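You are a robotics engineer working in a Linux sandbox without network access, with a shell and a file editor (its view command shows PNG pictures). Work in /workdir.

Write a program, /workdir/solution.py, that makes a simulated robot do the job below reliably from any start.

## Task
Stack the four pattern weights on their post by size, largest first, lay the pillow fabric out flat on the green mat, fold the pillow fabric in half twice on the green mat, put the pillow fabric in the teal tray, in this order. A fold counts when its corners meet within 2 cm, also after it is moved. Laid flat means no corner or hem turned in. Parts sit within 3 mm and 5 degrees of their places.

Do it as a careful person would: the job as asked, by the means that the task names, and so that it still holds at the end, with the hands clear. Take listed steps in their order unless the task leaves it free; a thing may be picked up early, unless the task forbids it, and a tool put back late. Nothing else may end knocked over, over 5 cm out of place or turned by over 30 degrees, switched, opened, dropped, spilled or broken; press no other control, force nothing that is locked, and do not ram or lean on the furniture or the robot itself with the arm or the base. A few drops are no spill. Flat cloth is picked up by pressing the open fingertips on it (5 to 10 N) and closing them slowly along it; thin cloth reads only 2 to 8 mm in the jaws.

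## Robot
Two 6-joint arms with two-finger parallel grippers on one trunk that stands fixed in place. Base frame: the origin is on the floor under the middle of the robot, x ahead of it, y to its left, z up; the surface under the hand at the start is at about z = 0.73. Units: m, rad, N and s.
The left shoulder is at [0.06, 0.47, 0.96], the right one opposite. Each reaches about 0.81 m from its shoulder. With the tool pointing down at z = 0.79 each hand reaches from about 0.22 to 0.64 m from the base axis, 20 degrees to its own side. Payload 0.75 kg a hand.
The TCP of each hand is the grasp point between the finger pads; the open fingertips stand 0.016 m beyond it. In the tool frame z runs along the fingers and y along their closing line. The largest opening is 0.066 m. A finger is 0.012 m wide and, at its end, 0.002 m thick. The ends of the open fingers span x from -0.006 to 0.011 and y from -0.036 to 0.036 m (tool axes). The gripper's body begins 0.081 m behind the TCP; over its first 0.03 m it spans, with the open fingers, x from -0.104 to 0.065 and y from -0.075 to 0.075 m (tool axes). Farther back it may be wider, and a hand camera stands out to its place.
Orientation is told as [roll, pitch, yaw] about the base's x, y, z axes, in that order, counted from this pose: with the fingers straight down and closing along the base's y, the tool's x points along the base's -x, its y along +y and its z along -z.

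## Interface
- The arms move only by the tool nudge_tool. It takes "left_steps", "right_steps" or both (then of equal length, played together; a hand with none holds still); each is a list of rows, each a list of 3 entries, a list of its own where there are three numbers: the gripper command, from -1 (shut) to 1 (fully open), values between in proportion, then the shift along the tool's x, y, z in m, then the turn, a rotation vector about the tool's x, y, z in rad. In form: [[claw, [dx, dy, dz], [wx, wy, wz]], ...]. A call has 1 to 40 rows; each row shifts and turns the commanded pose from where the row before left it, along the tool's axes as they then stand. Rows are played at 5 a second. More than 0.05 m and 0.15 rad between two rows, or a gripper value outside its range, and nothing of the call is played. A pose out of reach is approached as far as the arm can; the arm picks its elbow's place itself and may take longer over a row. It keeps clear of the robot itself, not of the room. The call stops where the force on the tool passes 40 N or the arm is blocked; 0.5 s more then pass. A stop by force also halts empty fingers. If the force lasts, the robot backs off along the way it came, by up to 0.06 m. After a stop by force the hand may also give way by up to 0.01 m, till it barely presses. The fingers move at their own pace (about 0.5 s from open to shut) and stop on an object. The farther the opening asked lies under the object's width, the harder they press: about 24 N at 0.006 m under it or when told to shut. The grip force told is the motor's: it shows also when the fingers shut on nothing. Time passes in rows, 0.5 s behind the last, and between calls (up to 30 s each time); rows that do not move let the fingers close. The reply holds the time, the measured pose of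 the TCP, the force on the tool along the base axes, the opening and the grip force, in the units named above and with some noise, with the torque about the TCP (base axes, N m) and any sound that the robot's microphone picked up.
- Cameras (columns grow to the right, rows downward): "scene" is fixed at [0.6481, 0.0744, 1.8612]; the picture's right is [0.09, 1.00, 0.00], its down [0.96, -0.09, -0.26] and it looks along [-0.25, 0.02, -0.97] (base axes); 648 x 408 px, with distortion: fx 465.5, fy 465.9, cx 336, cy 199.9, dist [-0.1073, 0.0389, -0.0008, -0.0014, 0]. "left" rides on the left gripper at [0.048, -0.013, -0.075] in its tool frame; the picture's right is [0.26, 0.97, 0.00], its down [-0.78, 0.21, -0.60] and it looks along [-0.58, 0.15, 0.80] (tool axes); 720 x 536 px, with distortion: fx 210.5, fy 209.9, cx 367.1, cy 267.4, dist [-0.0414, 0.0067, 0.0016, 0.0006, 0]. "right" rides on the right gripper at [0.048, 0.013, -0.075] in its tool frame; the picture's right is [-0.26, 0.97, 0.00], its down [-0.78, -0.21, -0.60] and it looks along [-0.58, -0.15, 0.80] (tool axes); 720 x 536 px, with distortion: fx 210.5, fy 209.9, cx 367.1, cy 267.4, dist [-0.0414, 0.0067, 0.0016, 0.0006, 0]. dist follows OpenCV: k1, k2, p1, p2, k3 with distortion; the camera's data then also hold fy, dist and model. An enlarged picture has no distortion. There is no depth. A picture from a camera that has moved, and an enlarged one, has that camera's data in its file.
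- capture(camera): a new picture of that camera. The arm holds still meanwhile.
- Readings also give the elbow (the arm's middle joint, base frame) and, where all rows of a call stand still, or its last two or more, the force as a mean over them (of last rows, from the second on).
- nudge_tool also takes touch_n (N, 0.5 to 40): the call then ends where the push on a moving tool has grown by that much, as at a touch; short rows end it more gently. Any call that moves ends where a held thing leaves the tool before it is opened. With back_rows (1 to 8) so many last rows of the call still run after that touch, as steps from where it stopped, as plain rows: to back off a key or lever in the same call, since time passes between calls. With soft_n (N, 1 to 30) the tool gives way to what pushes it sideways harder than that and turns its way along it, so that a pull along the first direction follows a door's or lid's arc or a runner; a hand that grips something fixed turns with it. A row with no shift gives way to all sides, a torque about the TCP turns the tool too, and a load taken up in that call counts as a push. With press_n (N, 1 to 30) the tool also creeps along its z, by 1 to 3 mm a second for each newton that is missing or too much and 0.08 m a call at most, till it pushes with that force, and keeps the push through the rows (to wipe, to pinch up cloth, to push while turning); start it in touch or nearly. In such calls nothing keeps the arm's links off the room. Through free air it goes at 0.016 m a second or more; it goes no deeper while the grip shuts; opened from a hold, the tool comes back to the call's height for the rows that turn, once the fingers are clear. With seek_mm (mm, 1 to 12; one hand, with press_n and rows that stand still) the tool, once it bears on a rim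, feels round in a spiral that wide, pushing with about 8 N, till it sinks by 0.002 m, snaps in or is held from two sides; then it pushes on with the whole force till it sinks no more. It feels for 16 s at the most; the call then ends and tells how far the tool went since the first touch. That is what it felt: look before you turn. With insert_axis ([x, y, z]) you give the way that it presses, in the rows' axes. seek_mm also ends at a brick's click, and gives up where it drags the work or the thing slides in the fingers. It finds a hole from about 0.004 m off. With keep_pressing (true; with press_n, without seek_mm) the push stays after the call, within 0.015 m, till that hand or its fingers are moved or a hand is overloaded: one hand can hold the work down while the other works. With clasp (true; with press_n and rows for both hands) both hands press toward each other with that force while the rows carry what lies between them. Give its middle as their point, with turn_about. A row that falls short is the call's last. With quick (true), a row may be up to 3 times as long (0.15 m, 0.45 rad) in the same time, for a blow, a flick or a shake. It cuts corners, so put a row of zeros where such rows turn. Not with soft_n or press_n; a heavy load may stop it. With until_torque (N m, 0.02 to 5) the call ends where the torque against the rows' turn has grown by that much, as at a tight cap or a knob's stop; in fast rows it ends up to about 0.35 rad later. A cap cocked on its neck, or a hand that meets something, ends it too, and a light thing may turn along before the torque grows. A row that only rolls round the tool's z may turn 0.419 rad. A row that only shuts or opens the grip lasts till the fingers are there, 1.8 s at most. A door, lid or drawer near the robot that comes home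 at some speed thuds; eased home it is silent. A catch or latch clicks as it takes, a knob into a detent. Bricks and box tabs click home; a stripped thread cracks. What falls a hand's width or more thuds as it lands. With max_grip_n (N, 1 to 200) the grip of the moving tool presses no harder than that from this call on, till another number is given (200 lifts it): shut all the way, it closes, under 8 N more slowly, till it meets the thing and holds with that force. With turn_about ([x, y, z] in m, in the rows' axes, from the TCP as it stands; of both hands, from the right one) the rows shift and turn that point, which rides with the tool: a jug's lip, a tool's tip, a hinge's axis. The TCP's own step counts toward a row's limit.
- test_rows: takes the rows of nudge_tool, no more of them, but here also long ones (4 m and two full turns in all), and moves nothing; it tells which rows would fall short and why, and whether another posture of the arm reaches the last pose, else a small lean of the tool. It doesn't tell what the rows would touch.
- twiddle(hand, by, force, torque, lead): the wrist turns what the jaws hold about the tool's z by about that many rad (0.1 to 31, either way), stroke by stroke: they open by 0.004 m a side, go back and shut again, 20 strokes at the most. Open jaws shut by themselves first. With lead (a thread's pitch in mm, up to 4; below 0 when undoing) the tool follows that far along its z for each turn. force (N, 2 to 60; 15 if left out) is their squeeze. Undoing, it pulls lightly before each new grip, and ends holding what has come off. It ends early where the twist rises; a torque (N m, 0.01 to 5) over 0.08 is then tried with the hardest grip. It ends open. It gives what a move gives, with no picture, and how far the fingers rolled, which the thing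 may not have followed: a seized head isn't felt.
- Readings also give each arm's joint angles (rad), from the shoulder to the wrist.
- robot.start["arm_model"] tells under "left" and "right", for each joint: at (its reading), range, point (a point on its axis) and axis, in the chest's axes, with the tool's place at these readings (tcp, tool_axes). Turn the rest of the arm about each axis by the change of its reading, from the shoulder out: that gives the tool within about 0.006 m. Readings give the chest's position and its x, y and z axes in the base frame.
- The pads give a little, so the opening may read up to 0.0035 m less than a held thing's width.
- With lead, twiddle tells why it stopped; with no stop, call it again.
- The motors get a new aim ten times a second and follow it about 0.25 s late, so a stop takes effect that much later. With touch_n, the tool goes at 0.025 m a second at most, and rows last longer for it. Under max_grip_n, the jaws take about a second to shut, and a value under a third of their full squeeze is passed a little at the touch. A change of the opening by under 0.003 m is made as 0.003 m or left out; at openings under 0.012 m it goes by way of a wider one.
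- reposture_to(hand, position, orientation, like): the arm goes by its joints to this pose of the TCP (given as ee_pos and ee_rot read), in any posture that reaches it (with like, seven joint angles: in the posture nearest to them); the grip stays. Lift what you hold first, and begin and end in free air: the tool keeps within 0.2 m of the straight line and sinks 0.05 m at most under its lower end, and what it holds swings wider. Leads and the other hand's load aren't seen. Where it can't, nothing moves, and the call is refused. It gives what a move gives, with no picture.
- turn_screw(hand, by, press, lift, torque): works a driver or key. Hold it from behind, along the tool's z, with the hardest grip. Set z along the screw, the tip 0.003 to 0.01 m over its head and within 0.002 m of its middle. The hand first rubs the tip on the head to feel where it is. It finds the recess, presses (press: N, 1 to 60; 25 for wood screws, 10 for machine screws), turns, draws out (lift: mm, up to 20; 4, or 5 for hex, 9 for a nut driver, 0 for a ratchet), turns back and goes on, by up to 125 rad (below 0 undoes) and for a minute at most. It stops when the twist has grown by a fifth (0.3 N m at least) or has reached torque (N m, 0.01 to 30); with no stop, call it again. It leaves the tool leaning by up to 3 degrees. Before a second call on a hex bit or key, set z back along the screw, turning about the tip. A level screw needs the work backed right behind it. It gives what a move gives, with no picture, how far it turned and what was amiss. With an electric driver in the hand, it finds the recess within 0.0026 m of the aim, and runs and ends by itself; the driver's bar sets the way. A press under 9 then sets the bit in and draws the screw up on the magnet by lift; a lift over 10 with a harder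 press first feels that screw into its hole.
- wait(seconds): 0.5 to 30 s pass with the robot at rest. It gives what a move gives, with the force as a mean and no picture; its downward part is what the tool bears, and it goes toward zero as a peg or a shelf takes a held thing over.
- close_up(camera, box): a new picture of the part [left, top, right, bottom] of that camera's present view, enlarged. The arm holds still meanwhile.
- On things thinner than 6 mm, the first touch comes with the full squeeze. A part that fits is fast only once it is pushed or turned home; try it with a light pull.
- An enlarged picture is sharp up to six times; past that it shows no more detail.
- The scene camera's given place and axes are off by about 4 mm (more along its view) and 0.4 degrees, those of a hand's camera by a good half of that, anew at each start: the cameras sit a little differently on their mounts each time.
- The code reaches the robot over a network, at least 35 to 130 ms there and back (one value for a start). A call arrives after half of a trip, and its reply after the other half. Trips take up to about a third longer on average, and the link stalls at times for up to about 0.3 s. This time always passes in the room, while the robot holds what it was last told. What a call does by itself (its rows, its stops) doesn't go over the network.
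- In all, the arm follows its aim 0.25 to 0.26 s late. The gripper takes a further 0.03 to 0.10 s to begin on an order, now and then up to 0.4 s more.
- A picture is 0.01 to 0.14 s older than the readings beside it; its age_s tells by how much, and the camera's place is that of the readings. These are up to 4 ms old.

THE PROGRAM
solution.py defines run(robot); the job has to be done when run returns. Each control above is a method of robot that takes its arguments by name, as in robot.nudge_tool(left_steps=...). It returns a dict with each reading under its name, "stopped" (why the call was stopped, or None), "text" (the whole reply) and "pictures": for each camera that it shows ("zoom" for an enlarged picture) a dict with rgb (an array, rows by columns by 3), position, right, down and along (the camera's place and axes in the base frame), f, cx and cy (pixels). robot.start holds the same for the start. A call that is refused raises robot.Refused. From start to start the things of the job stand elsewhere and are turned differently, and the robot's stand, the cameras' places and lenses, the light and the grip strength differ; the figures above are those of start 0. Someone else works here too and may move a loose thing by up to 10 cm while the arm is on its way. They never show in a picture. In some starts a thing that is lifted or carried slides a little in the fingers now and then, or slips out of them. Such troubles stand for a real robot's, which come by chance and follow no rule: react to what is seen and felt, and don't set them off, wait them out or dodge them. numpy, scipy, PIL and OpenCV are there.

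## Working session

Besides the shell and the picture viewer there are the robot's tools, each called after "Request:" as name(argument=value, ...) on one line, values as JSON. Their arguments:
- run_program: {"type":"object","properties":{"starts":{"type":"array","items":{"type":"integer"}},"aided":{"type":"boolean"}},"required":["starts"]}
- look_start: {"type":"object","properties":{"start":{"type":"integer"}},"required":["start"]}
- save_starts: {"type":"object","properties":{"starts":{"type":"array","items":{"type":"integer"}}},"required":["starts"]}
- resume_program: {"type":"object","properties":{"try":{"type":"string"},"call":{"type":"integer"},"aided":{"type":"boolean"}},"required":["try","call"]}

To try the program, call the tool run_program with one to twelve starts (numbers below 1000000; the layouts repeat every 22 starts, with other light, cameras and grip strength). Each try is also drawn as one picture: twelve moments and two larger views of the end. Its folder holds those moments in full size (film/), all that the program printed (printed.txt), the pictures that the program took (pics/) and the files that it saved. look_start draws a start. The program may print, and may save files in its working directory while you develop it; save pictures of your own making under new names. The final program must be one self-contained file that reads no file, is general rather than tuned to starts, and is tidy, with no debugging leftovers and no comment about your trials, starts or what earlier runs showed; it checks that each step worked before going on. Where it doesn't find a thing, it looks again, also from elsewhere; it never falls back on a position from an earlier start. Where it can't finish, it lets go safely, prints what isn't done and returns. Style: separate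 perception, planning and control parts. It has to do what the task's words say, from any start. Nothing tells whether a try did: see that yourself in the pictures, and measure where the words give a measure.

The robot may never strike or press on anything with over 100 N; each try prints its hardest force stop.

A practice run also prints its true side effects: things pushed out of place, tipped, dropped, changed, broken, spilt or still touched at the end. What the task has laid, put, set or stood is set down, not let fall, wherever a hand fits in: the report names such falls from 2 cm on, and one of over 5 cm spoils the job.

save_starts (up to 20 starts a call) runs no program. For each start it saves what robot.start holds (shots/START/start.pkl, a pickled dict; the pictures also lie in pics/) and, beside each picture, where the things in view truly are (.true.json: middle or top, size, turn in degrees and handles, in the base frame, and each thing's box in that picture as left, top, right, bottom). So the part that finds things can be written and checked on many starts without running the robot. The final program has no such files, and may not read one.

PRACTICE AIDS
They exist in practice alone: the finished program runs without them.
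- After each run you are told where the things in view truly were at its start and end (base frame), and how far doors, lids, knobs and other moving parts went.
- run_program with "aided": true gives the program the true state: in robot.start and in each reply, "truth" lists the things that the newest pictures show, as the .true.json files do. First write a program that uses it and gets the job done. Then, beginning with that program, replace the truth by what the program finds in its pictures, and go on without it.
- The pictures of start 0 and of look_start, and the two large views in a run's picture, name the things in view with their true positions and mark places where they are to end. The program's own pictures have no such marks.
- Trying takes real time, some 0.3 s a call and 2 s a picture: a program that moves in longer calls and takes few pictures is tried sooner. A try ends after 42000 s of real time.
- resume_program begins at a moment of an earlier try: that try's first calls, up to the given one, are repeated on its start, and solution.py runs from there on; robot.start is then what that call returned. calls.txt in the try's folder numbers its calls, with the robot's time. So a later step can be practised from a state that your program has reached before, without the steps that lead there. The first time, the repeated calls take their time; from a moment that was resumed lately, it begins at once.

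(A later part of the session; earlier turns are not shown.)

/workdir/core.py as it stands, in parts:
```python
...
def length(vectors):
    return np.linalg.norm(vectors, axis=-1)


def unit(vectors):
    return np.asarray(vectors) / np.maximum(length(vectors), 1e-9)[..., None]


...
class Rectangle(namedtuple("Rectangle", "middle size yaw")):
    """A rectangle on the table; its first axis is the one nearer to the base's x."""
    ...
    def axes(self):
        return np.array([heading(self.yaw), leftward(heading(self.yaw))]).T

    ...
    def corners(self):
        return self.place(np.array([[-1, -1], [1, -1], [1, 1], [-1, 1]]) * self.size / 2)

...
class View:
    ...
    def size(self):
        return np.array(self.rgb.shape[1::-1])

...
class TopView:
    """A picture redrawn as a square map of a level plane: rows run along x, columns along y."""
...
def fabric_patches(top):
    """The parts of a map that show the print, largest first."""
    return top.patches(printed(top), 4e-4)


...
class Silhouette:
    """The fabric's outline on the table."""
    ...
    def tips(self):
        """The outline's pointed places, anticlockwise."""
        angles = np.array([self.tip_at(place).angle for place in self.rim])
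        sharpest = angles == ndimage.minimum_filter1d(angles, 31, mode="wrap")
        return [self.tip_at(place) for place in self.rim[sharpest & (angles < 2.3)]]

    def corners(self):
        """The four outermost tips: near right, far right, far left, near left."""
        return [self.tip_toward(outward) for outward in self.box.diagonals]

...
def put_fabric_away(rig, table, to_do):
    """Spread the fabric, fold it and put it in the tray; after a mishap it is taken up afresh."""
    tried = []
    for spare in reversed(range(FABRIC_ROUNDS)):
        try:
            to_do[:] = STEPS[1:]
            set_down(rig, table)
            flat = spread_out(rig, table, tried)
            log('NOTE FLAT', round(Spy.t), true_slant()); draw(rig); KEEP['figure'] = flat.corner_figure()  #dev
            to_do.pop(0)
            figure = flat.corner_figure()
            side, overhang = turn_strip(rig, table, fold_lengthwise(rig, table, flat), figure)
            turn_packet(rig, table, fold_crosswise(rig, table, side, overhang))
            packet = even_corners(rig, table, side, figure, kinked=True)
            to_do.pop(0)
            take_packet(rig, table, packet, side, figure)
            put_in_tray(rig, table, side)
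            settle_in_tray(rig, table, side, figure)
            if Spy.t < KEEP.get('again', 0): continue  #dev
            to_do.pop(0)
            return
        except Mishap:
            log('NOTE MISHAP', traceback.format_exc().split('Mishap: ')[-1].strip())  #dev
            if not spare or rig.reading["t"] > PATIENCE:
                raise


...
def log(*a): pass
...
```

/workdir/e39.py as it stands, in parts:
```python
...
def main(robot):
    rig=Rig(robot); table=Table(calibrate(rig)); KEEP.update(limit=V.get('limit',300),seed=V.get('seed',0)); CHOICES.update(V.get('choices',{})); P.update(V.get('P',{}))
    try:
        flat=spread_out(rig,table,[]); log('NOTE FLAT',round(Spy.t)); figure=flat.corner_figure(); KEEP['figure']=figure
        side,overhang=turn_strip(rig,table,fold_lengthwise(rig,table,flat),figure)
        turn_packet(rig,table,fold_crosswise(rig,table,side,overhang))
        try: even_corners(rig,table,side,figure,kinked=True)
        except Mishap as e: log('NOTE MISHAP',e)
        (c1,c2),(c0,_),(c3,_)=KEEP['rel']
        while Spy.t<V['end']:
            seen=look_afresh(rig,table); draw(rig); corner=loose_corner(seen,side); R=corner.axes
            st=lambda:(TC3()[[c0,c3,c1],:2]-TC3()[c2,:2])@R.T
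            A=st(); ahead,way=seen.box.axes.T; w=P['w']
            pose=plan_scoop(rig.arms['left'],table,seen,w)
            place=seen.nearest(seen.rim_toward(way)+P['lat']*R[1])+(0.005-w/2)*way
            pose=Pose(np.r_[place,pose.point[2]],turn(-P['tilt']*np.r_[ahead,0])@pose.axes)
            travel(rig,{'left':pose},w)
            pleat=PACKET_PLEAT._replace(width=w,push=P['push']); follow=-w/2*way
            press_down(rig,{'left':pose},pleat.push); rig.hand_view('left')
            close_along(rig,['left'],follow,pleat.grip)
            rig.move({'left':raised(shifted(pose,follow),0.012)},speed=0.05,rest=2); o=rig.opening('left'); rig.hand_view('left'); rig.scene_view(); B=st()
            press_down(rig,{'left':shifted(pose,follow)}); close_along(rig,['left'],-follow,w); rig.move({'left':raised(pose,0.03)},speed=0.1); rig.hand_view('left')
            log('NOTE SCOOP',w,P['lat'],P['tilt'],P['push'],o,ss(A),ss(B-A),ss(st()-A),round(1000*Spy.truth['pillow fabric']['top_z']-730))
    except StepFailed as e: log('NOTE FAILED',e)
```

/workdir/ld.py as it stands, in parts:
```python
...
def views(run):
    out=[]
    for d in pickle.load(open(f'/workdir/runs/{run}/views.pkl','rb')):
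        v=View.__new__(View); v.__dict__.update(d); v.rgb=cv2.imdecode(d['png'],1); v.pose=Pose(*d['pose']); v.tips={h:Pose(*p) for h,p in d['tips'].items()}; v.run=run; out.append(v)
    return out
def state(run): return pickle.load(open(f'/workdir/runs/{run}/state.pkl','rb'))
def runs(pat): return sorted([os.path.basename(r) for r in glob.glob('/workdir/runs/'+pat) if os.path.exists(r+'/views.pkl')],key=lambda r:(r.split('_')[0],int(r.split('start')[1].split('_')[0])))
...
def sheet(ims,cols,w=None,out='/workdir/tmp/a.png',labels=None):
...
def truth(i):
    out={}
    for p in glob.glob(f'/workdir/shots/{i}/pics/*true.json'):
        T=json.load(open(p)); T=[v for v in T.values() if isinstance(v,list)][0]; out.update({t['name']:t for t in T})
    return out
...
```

View /workdir/tmp/a.png

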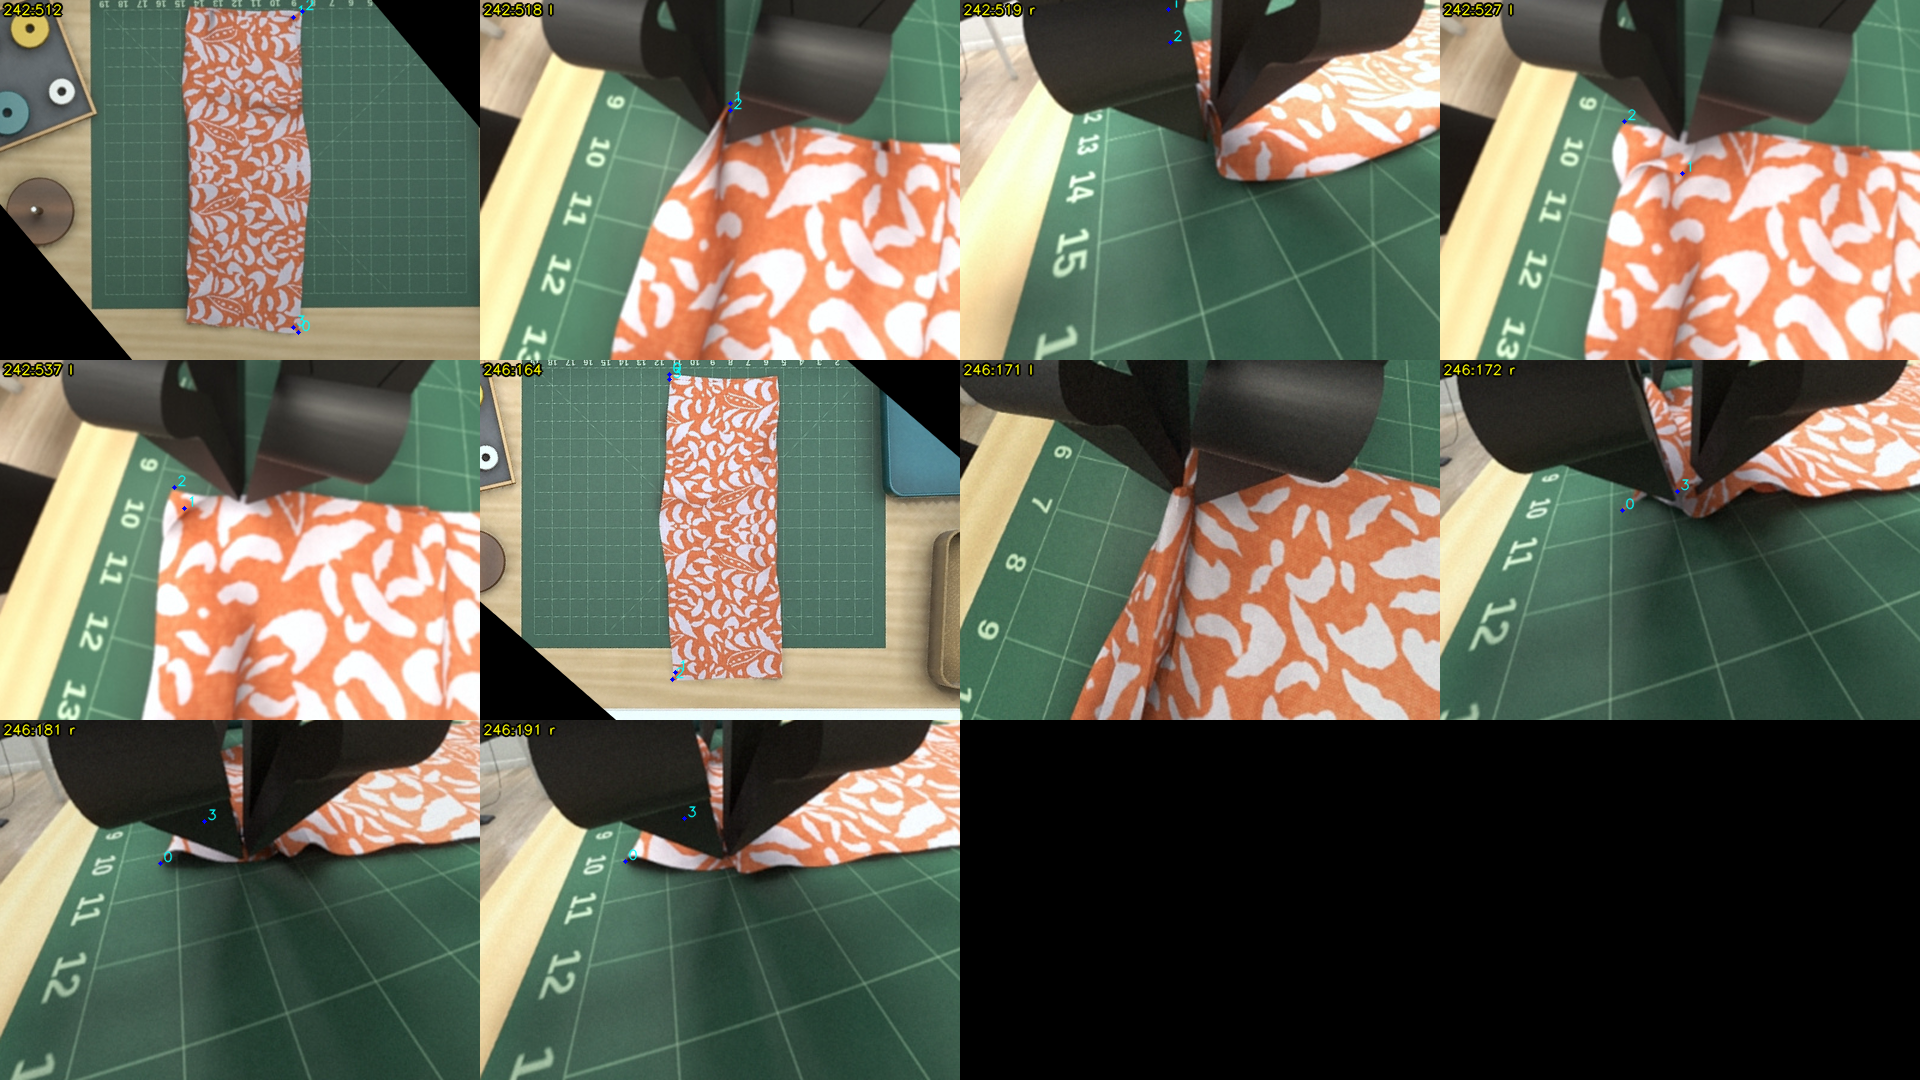

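```bash
cd /workdir; cat > tmp/f2g.py <<'E'
import sys,re; sys.path.insert(0,'/workdir')
from ld import *
for r in sum((runs(p+'_*') for p in sys.argv[1:]),[]):
    L=open(f'runs/{r}/log.txt').read().splitlines(); num=lambda l:int(l[1:].split()[0])
    N=[i for i,l in enumerate(L) if 'NOTE near' in l]
    if not N: continue
    V={v.n:v for v in views(r)}; off=state(r)['keep']['off']
    for i in N:
        side=[l.split('NOTE ')[1].split()[0] for l in L[:i] if re.search(r'NOTE (left|right) 0-',l)]
        if not side: continue
        side=side[-1]; out=[]; res=''
        for l in L[i+1:]:
            if 'PINCHED' in l and not res:
                h,o=l.split()[-2:]; n=num(l); v=V.get(n+1)
                s=f"{'O' if h==side else 'c'}{1000*float(o):.1f}"
                if h==side and v is not None and v.truth:
                    C=np.array(v.truth['pillow fabric']['own_corners'])+off; d=length(C-v.tips[h].point); k=np.argsort(d)[:2]
                    s+='z'+'/'.join(f'{1000*(z-.73):.0f}' for z in sorted(C[k,2]))
                out.append(s)
            if 'passed its limit' in l and 'STOP' in l and not res: out.append('STOP')
            if 'NOTE end' in l: res='.'
            if 'NOTE FOLD' in l and res=='.': res=l.split('FOLD')[1].split(',')[0][1:]
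            if 'MISHAP' in l: res+=' '+l.split('MISHAP')[1][:30]; break
            if 'DONE' in l: res+=' DONE'; break
            if 'NOTE FLAT' in l: break
        print(r[:3],r.split('start')[1],L[i].split('near')[1],' '.join(out),'=>',res)
E
python3 tmp/f2g.py 150 151 152 153 154 155 156 157 158 159 160 161 162 163 164 169 | cut -c1-170
```

```text
150 45  [14,-5,-1] c5.2 O2.6z14/30 c2.2 => 10  the fabric's corners have par
150 46  [-7,3,-3] c6.4 O2.4z9/40 c3.3 => 37  the strip's end has fallen be
150 47  [-10,4,0] c3.7 O2.7z10/41 => 27 DONE
150 49  [-15,-1,-1] c13.7 O2.6z9/40 c3.8 => 31 DONE
150 50  [-10,6,-1] c4.3 O2.3z11/40 => 28  the fabric's corners do not m
150 51  [-9,4,-1] c3.8 O2.5z10/42 => 27  the fabric's corners have par
150 52  [-8,2,0] c4.8 O2.7z11/22 => 25  the packet's corners do not l
150 54  [-8,1,-4] STOP c3.4 O2.5z12/44 => 17  the fabric's corners have par
150 55  [-6,-1,-5] c2.4 O2.4z10/20 => 44  the fabric's corners do not m
150 56  [11,-6,-3] c2.3 O2.5z20/44 => 15 DONE
151 57  [-12,5,0] c3.5 O8.2z12/25 O1.9z1/23 O1.9z2/16 O1.9z1/19 O1.9z1/19 =>   the jaws get no clean hold of
151 58  [-9,8,0] c3.2 O2.3z12/43 => 20  a hand was stopped on its way
151 58  [-15,-14,-7] O2.3z11/13 c2.9 => 180  the strip's end has fallen be
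151 58  [-22,1,-13] O2.6z31/40 c3.5 => 12  the packet's corners do not l
151 59  [-8,3,-1] c5.0 O2.9z8/41 => 27  a hand was stopped on its way
151 59  [-12,-8,-3] O2.7z11/42 c9.0 c3.2 => 25  the strip's end has fallen be
151 60  [-12,-1,-1] STOP c1.9 O2.3z11/42 STOP c1.7 STOP c2.1 STOP c2.5 => 30  the packet's corners do not l
151 60  [-4,-5,-1] STOP c1.7 O2.3z10/41 c1.5 c1.9 c1.1 c1.5 =>   the jaws get no clean hold of
151 61  [-8,1,-1] O3.8z15/31 c4.0 => 37  the strip's end has fallen be
151 61  [-16,-1,0] O2.1z11/29 c3.6 O2.1z8/19 O2.1z5/20 STOP O1.9z6/14 O2.1z4/5 =>   the jaws get no clean hold of
151 62  [-7,3,0] c4.6 O10.3z6/33 O2.3z1/25 => 162  the packet's corners do not l
151 62  [-9,-1,0] c4.6 O2.3z9/38 => 24  a hand was stopped on its way
151 63  [-11,5,-1] STOP c2.8 O3.2z9/35 => 34  the packet's corners do not l
151 63  [-6,-1,0]  =>   a hand was stopped on its way
151 64  [-14,2,0] c4.8 O2.3z34/40 => 18  the packet's corners do not l
151 64  [-19,-2,-15] O2.5z38/40 c4.2 => 26  the strip's end has fallen be
151 65  [-13,3,-11] O2.7z12/40 c3.5 => 62  the strip's end has fallen be
151 65  [-13,0,-12] O2.6z10/37 c3.8 => 45  the strip's end has fallen be
151 66  [9,2,-2] O2.3z25/37 c4.0 => 32  the strip's end has fallen be
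151 67  [-8,3,0] c6.6 O2.4z13/45 c3.3 => 25  a hand was stopped on its way
151 68  [-7,2,-2] c3.5 O2.6z10/40 => 23  a hand was stopped on its way
152 69  [11,-1,-3] c4.0 O2.5z30/30 => 16  the fabric's corners have par
152 70  [-11,1,-5] O3.9z12/32 c3.5 => 97  the packet's corners do not l
152 71  [-5,1,-3] STOP c4.9 O2.2z12/45 c7.1 O2.9z9/42 c6.9 c5.3 =>   the jaws get no clean hold of
152 75  [-9,3,0] c4.8 O2.4z12/45 => 18 DONE
152 77  [-16,1,-1] c8.1 O2.9z10/38 c2.1 c2.3 => 22  the strip's end has fallen be
152 78  [-12,4,-4] c2.4 O2.7z1/19 => 14  the fabric's corners have par
152 79  [-12,2,0] c4.0 O2.3z11/41 => 23 DONE
152 80  [-17,-9,-11] O2.4z11/50 c9.6 c2.4 => 24  the fabric's corners do not m
154 91  [-10,3,0] c4.5 O2.5z14/42 => 33 DONE
154 92  [-7,5,0] c4.2 O2.5z14/24 => 35  the fabric's corners have par
154 92  [-7,4,-1] c3.4 O2.2z6/34 => 32  the fabric's corners do not m
154 92  [-12,2,-4] O2.5z8/36 c3.4 => 24 DONE
154 93  [-12,2,-11] O2.4z13/43 c3.1 => 23  the fabric's corners do not m
154 93  [-13,-4,-13] O2.6z12/44 c3.6 => 20  the strip's end has fallen be
154 94  [-9,3,-2] c3.8 O2.2z9/41 => 22 DONE
154 95  [-9,-2,-4] c8.0 O2.4z8/26 c2.4 => 166 DONE
154 96  [-5,5,0] c8.1 O4.4z11/16 c1.9 c2.2 => 30  the fabric's corners have par
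154 96  [-23,3,-18] O3.3z17/42 c4.4 => 28  the fabric's corners do not m
154 98  [-9,4,-3] STOP c4.6 O2.7z10/38 STOP c4.2 O1.1z-8/1 STOP c4.4 O9.7z-22/-4 STOP STOP c4.7 O2.3z-26/-14 =>   the jaws get no clean hold of
154 98  [-11,-1,-11] STOP O2.1z36/41 c2.5 O3.2z13/45 c4.4 => 95  the packet's corners do not l
154 99  [-6,3,0] c3.2 O2.9z15/24 => 20  the fabric's corners have par
154 168  [-11,4,0] c3.7 O2.7z12/44 => 121  the packet's corners do not l
154 168  [-5,-3,-4] O2.2z17/29 c4.6 => 25  the packet's corners do not l
154 171  [-17,-4,-10] c4.8 O2.4z26/42 => 52  the fabric's corners do not m
154 174  [-8,4,0] c3.5 O2.7z9/44 => 27  the fabric's corners have par
154 174  [-15,8,0] c3.5 O2.4z9/38 => 39  the fabric's corners do not m
155 178  [-10,2,-2] c5.0 O2.2z8/42 => 55  the packet's corners do not l
155 180  [-10,0,-3] O2.2z33/41 c8.3 c4.8 => 19  the packet's corners do not l
155 181  [-12,2,0] c3.2 O2.4z9/34 => 24
155 186  [-15,12,-3] c3.7 O2.4z24/43 => 89  the packet's corners do not l
155 188  [-9,2,-2] c3.4 O2.3z7/38 => 20
155 189  [-8,4,0] c3.8 O2.9z10/40 => 25
155 190  [-10,2,-5] c4.4 O2.4z7/39 => 23  the fabric's corners do not m
156 200  [-7,1,-1] c3.6 O7.8z8/30 => 116  the packet's corners do not l
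156 201  [-7,-1,0] c4.8 O7.7z10/11 => 159  the fabric's corners do not m
156 203  [-12,1,0] c5.1 O2.4z9/41 => 22 DONE
156 204  [-5,4,-2] STOP c4.1 O2.9z16/23 c4.1 O3.1z18/34 => 14 DONE
156 205  [11,-5,-7] c3.4 O2.8z18/22 => 21  the fabric's corners have par
156 207  [-9,3,0] c4.2 O9.1z9/29 => 25 DONE
156 208  [-3,-1,-3] c3.8 O2.3z7/39 => 30  the fabric's corners do not m
156 209  [-6,1,-4] c2.9 O2.2z9/38 => 37  the packet's corners do not l
156 209  [-7,0,-6] O7.8z12/38 c3.5 => 28  the packet's corners do not l
156 210  [-11,2,-1] c4.6 O2.6z9/41 => 29  the fabric's corners do not m
156 211  [-14,2,-2] c4.2 O2.7z15/48 => 24 DONE
164 220  [-10,1,-2] c4.6 O1.7z8/20 STOP O0.9z2/3 O2.1z1/2 O3.0z1/4 => 164  the packet's corners do not l
164 221  [-11,4,-1] c4.4 O3.0z10/41 => 28  the fabric's corners do not m
164 221  [-11,7,0] STOP c2.7 O2.9z14/41 c2.7 O2.3z1/13 => 24  the fabric's corners have par
164 222  [-8,4,0] c3.6 O2.6z8/34 => 25  the fabric's corners do not m
164 223  [11,-3,-6] c8.8 O2.8z14/36 c2.1 c2.1 c2.4 => 16  the jaws get no clean hold of
164 224  [-11,2,0] c4.4 O2.6z12/46 => 25
164 225  [8,-2,-2] c4.8 O3.0z17/43 => 11  the fabric's corners have par
164 225  [-4,1,-1] O9.3z2/23 c3.0 => 59  the packet's corners do not l
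164 226  [-15,3,-2] c3.2 O2.2z9/39 => 19 DONE
164 227  [-11,7,-4] c3.2 O2.8z9/43 => 15  the fabric's corners have par
164 227  [-8,-2,-9] O9.6z16/23 c4.8 => 30  the packet's corners do not l
164 228  [-8,4,0] c4.3 O2.9z10/42 => 36  the fabric shows no long hem
164 229  [-9,4,-1] c3.6 O2.5z13/46 => 25  the fabric's corners have par
164 229  [19,-17,-1] STOP c2.5 O3.2z18/34 c2.9 O3.2z13/15 => 23  the strip's end has fallen be
164 230  [8,-1,-3] c3.3 O2.0z28/40 O1.8z9/38 O2.0z1/5 O2.0z1/2 =>   the jaws get no clean hold of
169 240  [-11,9,0] c4.6 O3.0z10/39 => 36  the packet's corners do not l
169 241  [-10,17,-6] c3.5 O2.3z1/20 => 30  the fabric's corners do not m
169 242  [-10,14,-12] O2.1z8/37 c3.8 STOP O2.4z1/26 STOP O2.1z1/21 STOP O1.0z1/21 =>   the jaws get no clean hold of
169 243  [9,6,-2] O2.4z29/37 c3.8 => 9  the packet's corners do not l
169 243  [-13,3,0] c4.6 O2.8z10/23 => 33  the fabric's corners do not m
169 244  [-7,1,0] c3.1 O2.7z9/40 => 30 DONE
169 246  [8,0,-1] c3.8 O8.5z5/22 O2.0z2/21 STOP O2.0z1/23 O2.0z4/11 =>   the jaws get no clean hold of
169 248  [-9,5,-1] c3.9 O2.8z20/40 => 28  the fabric's corners have par
169 250  [-10,6,-2] c4.8 O2.4z36/40 => 20  the packet's corners do not l
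169 251  [-10,1,-3] c4.1 O2.6z11/44 => 31  the packet's corners do not l
```

```bash
cd /workdir; cat > tmp/rg.py <<'E'
import sys,re; sys.path.insert(0,'/workdir')
from ld import *
for r in sum((runs(p+'_*') for p in sys.argv[1:]),[]):
    L=open(f'runs/{r}/log.txt').read().splitlines(); num=lambda l:int(l[1:].split()[0]); tm=lambda l:int(l.split()[1][:-1])
    N=[i for i,l in enumerate(L) if 'NOTE MISHAP' in l]
    if not N: continue
    V=None
    for i in N:
        prev=[l for l in L[:i] if 'NOTE FLAT' in l or 'NOTE MISHAP' in l]
        if not prev or 'FLAT' not in prev[-1]: continue
        J=[j for j in range(i,len(L)) if 'PINCHED' in L[j]]
        if not J: continue
        j=J[0]; V=V or {v.n:v for v in views(r)}
        sn=[l for l in L[i:j] if ' seen ' in l]
        if not sn: continue
        x=[float(a) for a in re.findall(r'-?\d+\.\d*',sn[-1].split('seen')[1].replace('float64',''))]; area=x[0]; box=Rectangle(np.array(x[1:3]),np.array(x[3:5]),x[5])
        h,o=L[j].split()[-2:]; v=V.get(num(L[j])+1)
        if v is None: continue
        across,along=box.axes.T[np.argsort(box.size)]; t=v.tips[h]; d=t.point[:2]-box.middle
        ang=np.degrees(np.arccos(abs(unit(t.axes[:2,1])@along)))
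        nxt=[l for l in L[j:] if 'NOTE FLAT' in l or 'NOTE FAILED' in l]
        print(r[:3],r.split('start')[1],f'size {1000*box.size.min():.0f}x{1000*box.size.max():.0f} fill {area/box.size.prod():.2f} y{box.middle[1]:.2f} at al{1000*d@along:4.0f} ac{1000*d@across:4.0f} ang {ang:3.0f} o {1000*float(o):.1f}', nxt and (nxt[0].split('NOTE ')[1].split()[0],tm(nxt[0])-tm(L[j])))
E
python3 tmp/rg.py 150 151 152 153 154 155 156 164 169 | sort -k4.5,4.9 | cut -c1-170
```

```text
164 220 size 172x186 fill 0.89 y0.13 at al  -4 ac  -0 ang   3 o 2.5 ('FAILED', 681)
154 98 size 166x211 fill 0.93 y0.01 at al   4 ac  -4 ang   6 o 2.9 ('FAILED', 529)
151 65 size 165x215 fill 0.94 y0.04 at al -19 ac  -0 ang  34 o 1.8 ('FLAT', 267)
150 51 size 184x218 fill 0.90 y0.37 at al -92 ac   3 ang  88 o 2.7 []
164 229 size 180x219 fill 0.93 y0.39 at al  -4 ac   0 ang  88 o 2.5 ('FLAT', 264)
169 251 size 172x219 fill 0.93 y0.05 at al -13 ac -49 ang   0 o 2.2 ('FAILED', 195)
154 168 size 173x220 fill 0.92 y0.04 at al  -1 ac   2 ang  90 o 2.2 ('FLAT', 274)
154 168 size 179x220 fill 0.93 y0.04 at al   5 ac  -8 ang  43 o 1.9 ('FAILED', 1040)
164 227 size 183x220 fill 0.94 y0.37 at al  -5 ac   4 ang  87 o 2.4 ('FLAT', 426)
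154 92 size 176x221 fill 0.95 y0.34 at al  -6 ac  -1 ang  88 o 2.0 ('FLAT', 166)
151 58 size 176x222 fill 0.92 y0.01 at al -12 ac   6 ang  17 o 1.2 ('FLAT', 346)
156 210 size 175x222 fill 0.90 y0.07 at al   0 ac  -2 ang  85 o 2.5 ('FAILED', 86)
169 243 size 167x222 fill 0.94 y-0.01 at al  17 ac -45 ang   0 o 2.1 ('FLAT', 230)
150 45 size 170x223 fill 0.92 y0.33 at al -78 ac  20 ang  84 o 1.9 []
150 52 size 174x223 fill 0.92 y0.03 at al -81 ac -48 ang  45 o 2.9 []
156 200 size 166x223 fill 0.94 y-0.01 at al  -2 ac  -6 ang  14 o 3.2 ('FAILED', 112)
150 46 size 173x224 fill 0.95 y0.00 at al -80 ac -60 ang  41 o 2.9 []
151 58 size 173x224 fill 0.93 y0.04 at al   3 ac   1 ang  88 o 2.6 ('FLAT', 262)
151 62 size 170x226 fill 0.92 y0.05 at al   0 ac  -1 ang  88 o 3.4 ('FLAT', 437)
151 67 size 171x226 fill 0.93 y-0.02 at al   1 ac  -5 ang   7 o 4.2 ('FAILED', 1071)
154 174 size 168x226 fill 0.94 y0.00 at al  -1 ac  -5 ang  38 o 1.9 ('FAILED', 884)
154 92 size 162x226 fill 0.94 y0.01 at al  -1 ac  -6 ang  41 o 2.5 ('FLAT', 361)
164 225 size 172x226 fill 0.95 y0.42 at al  -1 ac  -1 ang  82 o 3.3 ('FLAT', 418)
151 59 size 176x227 fill 0.95 y0.02 at al -28 ac   0 ang  33 o 2.5 ('FAILED', 571)
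151 61 size 163x227 fill 0.95 y0.02 at al  -9 ac   5 ang  19 o 2.3 ('FLAT', 320)
154 96 size 171x227 fill 0.93 y0.02 at al   6 ac  -5 ang  36 o 3.0 ('FAILED', 363)
154 99 size 181x227 fill 0.93 y0.34 at al  -5 ac   0 ang  81 o 3.6 ('FAILED', 1324)
151 59 size 170x228 fill 0.90 y0.08 at al   3 ac   1 ang  89 o 2.4 ('FLAT', 404)
151 62 size 162x228 fill 0.93 y0.05 at al  -1 ac  -6 ang  45 o 2.3 ('FAILED', 537)
152 77 size 171x228 fill 0.92 y-0.02 at al  -5 ac  -6 ang  86 o 3.9 ('FAILED', 180)
154 96 size 182x228 fill 0.93 y0.37 at al  -5 ac   4 ang  87 o 2.2 ('FLAT', 494)
169 250 size 170x228 fill 0.91 y0.01 at al  -9 ac -45 ang   0 o 2.2 ('FAILED', 171)
154 93 size 166x229 fill 0.92 y0.05 at al   0 ac  -5 ang   2 o 1.9 ('FLAT', 1092)
164 221 size 172x229 fill 0.93 y0.33 at al  -3 ac   0 ang  81 o 2.5 ('FAILED', 74)
164 222 size 167x229 fill 0.92 y-0.02 at al  -4 ac  -8 ang  11 o 4.2 ('FAILED', 202)
151 66 size 168x230 fill 0.94 y0.04 at al -35 ac  -8 ang  46 o 1.7 ('FAILED', 294)
156 209 size 170x230 fill 0.92 y0.00 at al  -3 ac  -3 ang  33 o 2.2 ('FLAT', 104)
151 58 size 184x231 fill 0.87 y0.05 at al  -9 ac   8 ang  17 o 1.2 ('FAILED', 134)
151 68 size 169x231 fill 0.93 y-0.01 at al  -4 ac  -6 ang  12 o 3.5 ('FAILED', 1142)
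154 171 size 166x231 fill 0.91 y0.02 at al  -4 ac  -1 ang  81 o 2.4 ('FAILED', 0)
150 54 size 168x232 fill 0.94 y0.38 at al -76 ac   1 ang  90 o 2.4 []
151 64 size 174x233 fill 0.93 y0.01 at al -10 ac  -8 ang  39 o 1.5 ('FAILED', 626)
169 240 size 172x234 fill 0.92 y0.02 at al -26 ac -46 ang   0 o 10.6 ('FAILED', 305)
151 64 size 167x235 fill 0.93 y0.02 at al   1 ac  -1 ang  85 o 2.5 ('FLAT', 238)
154 174 size 174x235 fill 0.95 y0.36 at al  -4 ac   0 ang  86 o 2.4 ('FLAT', 156)
164 221 size 173x235 fill 0.91 y-0.02 at al  10 ac  -3 ang   8 o 4.9 ('FLAT', 229)
150 55 size 168x236 fill 0.90 y0.01 at al -84 ac -58 ang  40 o 3.6 []
150 50 size 166x237 fill 0.92 y0.04 at al -80 ac -52 ang  41 o 2.3 []
151 63 size 172x238 fill 0.90 y0.05 at al   2 ac   1 ang  12 o 3.7 ('FLAT', 276)
151 60 size 176x244 fill 0.89 y0.06 at al  -3 ac   1 ang  10 o 4.0 ('FLAT', 411)
152 71 size 144x293 fill 0.71 y0.02 at al -80 ac -21 ang  19 o 3.8 ('FAILED', 92)
169 246 size 151x330 fill 0.77 y-0.02 at al 139 ac -34 ang  44 o 3.2 ('FAILED', 379)
164 228 size 152x332 fill 0.75 y-0.02 at al 130 ac  46 ang  22 o 9.1 ('FAILED', 124)
151 60 size 131x350 fill 0.74 y0.01 at al-132 ac -21 ang  38 o 2.1 ('FAILED', 569)
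164 230 size 171x355 fill 0.68 y-0.00 at al 155 ac  61 ang  41 o 3.3 ('FAILED', 534)
151 61 size 184x361 fill 0.79 y-0.01 at al-162 ac  21 ang  52 o 3.4 ('FAILED', 674)
151 57 size 169x366 fill 0.69 y-0.03 at al 150 ac -55 ang  45 o 3.5 ('FLAT', 271)
151 57 size 170x446 fill 0.92 y-0.03 at al  -4 ac  -8 ang  40 o 2.2 ('FAILED', 868)
150 48 size 167x449 fill 0.93 y-0.03 at al 197 ac -56 ang  40 o 2.1 []
154 98 size 177x449 fill 0.87 y0.01 at al   2 ac   3 ang  84 o 2.5 ('FLAT', 156)
164 222 size 168x452 fill 0.91 y-0.05 at al   0 ac  -6 ang  49 o 2.2 ('FLAT', 449)
164 229 size 178x455 fill 0.90 y-0.01 at al  -2 ac  -7 ang   2 o 1.8 ('FLAT', 324)
169 247 size 177x457 fill 0.90 y-0.00 at al 144 ac -49 ang   0 o 3.5 ('FAILED', 449)
154 98 size 172x514 fill 0.81 y-0.06 at al 232 ac -57 ang  56 o 4.2 ('FLAT', 572)
```

```bash
cd /workdir; cat > tmp/sp.py <<'E'
import sys,re,glob
for p in sys.argv[1:]:
  for r in sorted(glob.glob(f'runs/{p}_*')):
    L=open(r+'/log.txt').read().splitlines(); out=[]; fold=False
    for l in L:
        t=l.split()[1][:-1] if l.startswith('[') else ''
        n=l[1:].split()[0] if l.startswith('[') else ''
        if 'NOTE FLAT' in l: out.append(f'FLAT@{t}'); fold=True
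        elif 'NOTE MISHAP' in l: out.append(f"\n     M@{t}({l.split('MISHAP ')[1][-18:]})"); fold=False
        elif 'DONE' in l: out.append('DONE')
        elif fold: continue
        elif re.search(r'NOTE [xo]{4} ',l): out.append(l.split('NOTE ')[1].split()[0]+':'+n)
        elif 'NOTE relay' in l: out.append('R'+l.split()[-1])
        elif 'NOTE rub' in l: out.append('rub')
        elif 'NOTE stretch' in l: out.append('str')
        elif 'NOTE ironed' in l: out.append('iron')
        elif re.search(r'NOTE \d+ l\d',l): out.append('U'+l.split('NOTE ')[1].split()[0]+('' if 'None' not in l else '-'))
        elif 'NOTE dis' in l: out.append('d'+l.split('dis ')[1].split()[0])
        elif 'NOTE layers' in l: out.append('lay')
    if sum('M@' in o for o in out): print(r[5:],' '.join(out))
E
python3 tmp/sp.py 154 164 | cut -c1-420
```

```text
154_start166 U330 d143 U479 d0 ooox:241 rub oooo:253 str oooo:263 str oooo:274 str oooo:284 R-1 d0 oooo:319 str oooo:330 str oooo:340 str oooo:351 R1 d0 oooo:386 str oooo:397 str oooo:407 str oooo:418 R-1 d0 oooo:452 str oooo:463 str oooo:473 str oooo:484 R1 d0 ooxo:519 R-1 d0 oooo:553 str oooo:563 str oooo:573 str oooo:584 U437 d0 ooox:658 R1 d0 
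     M@917( does not lie flat) ooxo:692 rub ooxo:703 R-1 d68 ooxo:737 rub oooo:748 str oooo:759 str oooo:769 str oooo:780 R1 d0 ooxo:823 R-1 d63 ooxo:857 rub oooo:868 R-1 d66 oooo:902 str oooo:912 str oooo:923 str ooxo:934 rub ooxo:945 R-1 d60 ooxo:979 rub oooo:990 str oooo:1000 str ooxo:1011 U406 d340 U412- U443 d144 U448- 
     M@1646( shows no long hem) U415- U431 d129
154_start168 U329 d0 oooo:192 str oooo:202 FLAT@251 
     M@376(open on each other) U414 d184 U466 d30 oooo:386 R-1 d30 oooo:417 R1 d0 oooo:457 str oooo:467 FLAT@667 
     M@787(open on each other) 
     M@820( fabric hangs free) U206- U435 d71 U325 d224 U409- 
     M@1130( shows no long hem) U448- U423 d211 U421 d119 U426- 
     M@1524( shows no long hem) U309 d216 U319 d115 U322 d79
154_start171 U281 d250 U428- U460- U461 d60 
     M@425( shows no long hem) U405 d120 U407 d181 U432 d82 U438- 
     M@854( shows no long hem) U413- U424- U431- 
     M@1106( fabric hangs free) U275- U450 d69 xxxx:904 R-1 d75 xxxx:935 R1 d60 oxox:966 rub ooox:977 rub ooox:988 R1 d64 ooox:1022 rub ooox:1033 R1 d62 xxxx:1064 R-1 d1 oooo:1098 str oooo:1108 str oooo:1119 str oooo:1130 str oooo:1140 FLAT@1597 
     M@1797(orners do not meet)
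154_start174 U331 d0 oooo:192 str oooo:203 FLAT@253 
     M@544(parted in the tray) U388- U453 d0 xooo:475 rub oooo:487 str oooo:498 FLAT@714 
     M@918(orners do not meet) U387- U457 d0 ooox:772 R1 d60 ooox:810 rub ooox:822 R1 d60 ooox:856 R-1 d0 xoox:887 R1 d60 xoox:921 rub ooox:933 rub ooox:944 R1 d60 xoox:982 rub ooox:994 rub ooox:1005 
     M@1535( fabric hangs free) U400- U454 d30 xxoo:1228 rub oxoo:1240 rub oooo:1251 str oooo:1262 str oooo:1272 str oooo:1282
154_start92 U316 d0 oooo:204 str oooo:214 FLAT@256 
     M@504(parted in the tray) U399 d0 xooo:467 R1 d0 oooo:501 str oooo:511 FLAT@686 
     M@882(orners do not meet) U373 d295 U437 d60 U412 d0 xooo:828 rub xooo:840 R1 d0 xooo:874 rub oooo:886 str oooo:896 FLAT@1259 DONE
154_start93 U306 d64 U399- U442 d60 U441 d0 oooo:349 str oooo:359 FLAT@531 
     M@749(orners do not meet) U375 d266 U470 d60 xxoo:630 R-1 d100 xxxx:661 R-1 d0 xooo:696 rub xoox:707 R1 d0 oooo:744 str ooox:755 rub ooox:767 R1 d30 ooox:798 rub ooox:810 R1 d30 ooox:844 rub ooox:856 U427 d61 U480 d60 xxxo:976 R-1 d60 
     M@1547( does not lie flat) xxxo:1008 R-1 d60 xxxo:1043 R-1 d60 xxxo:1078 R1 d60 xoxo:1115 R1 d60 xoxo:1153 rub ooxo:1165 rub oooo:1176 str oooo:1186 str oooo:1196 str oooo:1206 str oooo:1216 FLAT@1859 
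     M@1956(yond the other one)
154_start96 U313 d60 oooo:201 str ooox:213 rub ooox:226 R1 d0 oooo:266 str oooo:277 FLAT@337 
     M@777(parted in the tray) U377- 
     M@896( fabric hangs free) 
     M@938( fabric hangs free) U207 d60 U444 d0 ooox:843 R1 d0 ooxo:883 rub ooxo:887 R-1 d0 oooo:921 str oooo:932 str oooo:942 str oooo:952 FLAT@1284 
     M@1485(orners do not meet) U311 d144 
     M@1678( fabric hangs free) U292- U460 d30 ooxo:1353 rub ooxo:1365
154_start98 U327 d0 oooo:213 str oooo:224 FLAT@269 
     M@378(hold of all layers) U287 d0 xooo:372 R1 d0 oooo:410 str oooo:421 FLAT@558 
     M@588(orners do not meet) U409 d70 U398- 
     M@826( fabric hangs free) U393- U431- U462 d60 oooo:766 str ooxo:776 rub oooo:788 str oooo:799 R-1 d0 oooo:833 str oooo:843 str oooo:853 FLAT@1174 
     M@1302(open on each other) U346 d254 U343- U439 d60 U410 d62 
     M@1616( shows no long hem) U388- U421 d0 oooo:1274 str oooo:1284 str oooo:1294 str oooo:1305
154_start99 U307 d0 oooo:216 str oooo:226 str oooo:236 FLAT@286 
     M@533(parted in the tray) U293- U370 d127 
     M@838( fabric hangs free) U307 d315 U370 d350 U382- U430 d49 
     M@1241( shows no long hem) U350 d185 U358 d0 ooox:1077 R1 d60 oxox:1111 R-1 d0 ooox:1149 rub ooox:1161 R1 d352 
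     M@1678(er has slipped out) U328 d276 U456 d60 xoxo:1309
164_start220 U320 d30 oxoo:99 rub oooo:111 str oooo:122 str oooo:132 FLAT@212 
     M@361(open on each other) U448 d60 U394 d0 xooo:374 rub xooo:385 iron iron xooo:411 rub xooo:422 R1 d60 xooo:462 rub xooo:473 iron iron xoxo:502 rub xooo:513 iron xooo:532 rub xooo:543 R1 d60 xooo:574 rub xooo:585 iron iron xooo:614 rub xooo:625 iron iron xooo:651 rub xooo:662
164_start221 U282 d0 xooo:96 rub xooo:100 R1 d0 oooo:142 FLAT@206 
     M@398(orners do not meet) U306- U489 d0 oooo:426 str oooo:436 FLAT@643 
     M@940(parted in the tray) U389-
164_start222 U318 d0 oooo:96 str oooo:106 FLAT@166 
     M@194(orners do not meet) U217 d317 U460- U425 d60 oxoo:321 rub oxoo:332 iron oxoo:351 rub oxoo:362 R-1 d0 oooo:407 str oooo:417 str oooo:427 FLAT@658 
     M@865(orners do not meet) U297 d127 U423 d85 xxox:715
164_start223 U311 d0 oooo:108 str oooo:118 R-1 d225 
     M@213(er has slipped out) U488 d71 oxxo:255 R-1 d30 oxoo:289 rub oxox:301 rub oxoo:313 iron oxoo:332 rub oxoo:344 iron oxoo:363 rub oxoo:375 R-1 d30 oxox:406 rub oxoo:418 iron iron oxoo:444 rub oxoo:456 iron oxoo:475 rub oxoo:487 R-1 d30 xxoo:521 rub oxoo:532 rub oooo:544 str oooo:555 iron oooo:574 str oooo:585 iron oooo:604 str oooo:615 FLAT@931 
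     M@1519(hold of all layers)
164_start225 U321 d0 oooo:108 str oooo:118 FLAT@186 
     M@639(parted in the tray) U296 d395 U384 d365 U370 d217 U470 d0 oooo:672 str oooo:682 FLAT@1073 
     M@1197(open on each other)
164_start227 U337 d143 U388 d125 U408 d0 U410 d0 oooo:272 str oooo:282 str oooo:292 FLAT@483 
     M@679(parted in the tray) U384- U401 d125 U426 d104 U444 d0 ooox:632 rub ooox:643 iron ooox:662 rub oooo:673 str oooo:684 FLAT@1121 
     M@1242(open on each other)
164_start228 U323 d60 oooo:96 str oooo:106 FLAT@166 
     M@909( shows no long hem) U391 d208
164_start229 U314 d0 oooo:129 str oooo:139 iron oooo:158 str oooo:169 str oooo:179 FLAT@268 
     M@500(parted in the tray) U381- U423 d60 oxoo:445 R-1 d0 oooo:476 str oooo:487 str oooo:498 iron oooo:517 FLAT@785 
     M@810(orners do not meet) 
     M@841( fabric hangs free) U260- U449 d30 xxoo:676 rub oooo:688 str oooo:699 iron iron oooo:725 str oooo:736 iron oooo:755 str oooo:765 FLAT@1149 
     M@1254(yond the other one)
164_start230 U311 d0 oooo:114 str oooo:125 iron oooo:144 R-1 d0 xooo:186 rub oooo:198 str oooo:209 FLAT@327 
     M@450(hold of all layers) U378 d386 U339 d81 U387 d30 oxox:548 R1 d60 oxox:585 rub oxox:589 rub oxox:593 iron oxox:612 rub oxox:616 rub oxox:620 R-1 d32 oxox:659 rub oxoo:671
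164_start231 U316 d154 U403 d117 U437 d114 U410 d81 
     M@431( shows no long hem) U385 d62 U420 d0 ooox:436 R1 d272 
     M@678(er has slipped out) U465 d60 ooxx:526 R-1 d0 ooox:560 rub ooox:572 R1 d60 ooox:617 R1 d60 ooox:648 rub ooox:652 R1 d60 ooox:691 rub ooox:695
```

```bash
cd /workdir; cat > tmp/xc.py <<'E'
import sys,re; sys.path.insert(0,'/workdir')
from ld import *
ims=[];lab=[]
for a in sys.argv[1:]:
    r,ns=a.split(':'); r=r.replace('/','_start'); V={v.n:v for v in views(r)}; off=state(r)['keep']['off']; L=open(f'runs/{r}/log.txt').read().splitlines()
    for n in map(int,ns.split(',')):
        l=[l for l in L if l.startswith(f'[{n} ') and re.search(r'NOTE [xo]{4} ',l)][0]; code=l.split('NOTE ')[1][:4]
        v=V[max(k for k in V if k<=n and not V[k].hand)]; C=np.array(v.truth['pillow fabric']['own_corners'])+off
        top=TopView(v,C.mean(0)[:2],.32,.001,.003); S=Silhouette(top,fabric_patches(top)[0])
        for i in range(4):
            if code[i]=='x':
                p=S.corners()[i].place+0.02*S.corners()[i].inward; t=TopView(v,p,.06,.0004,.003); im=np.ascontiguousarray(t.rgb); k=np.argmin(length(C[:,:2]-p))
                rc=np.unravel_index(np.argmin(length(t.places-C[k,:2])),t.places.shape[:2]); cv2.circle(im,(int(rc[1]),int(rc[0])),3,(0,0,255),-1)
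                ims.append(im); lab.append(f'{r[:3]}/{r.split("start")[1]}:{n} i{i} c{k} z{1000*(C[k,2]-.73):.0f}')
sheet(ims,7,270,labels=lab)
E
python3 tmp/xc.py 164/220:374,385,411,462,502,532,574,662 164/223:289,332,406,521 164/230:548,612,659 164/231:560,617,691 154/174:772,810,856,921,1005 154/93:755,798,856 164/222:321,362
```

```text
(no output)
```

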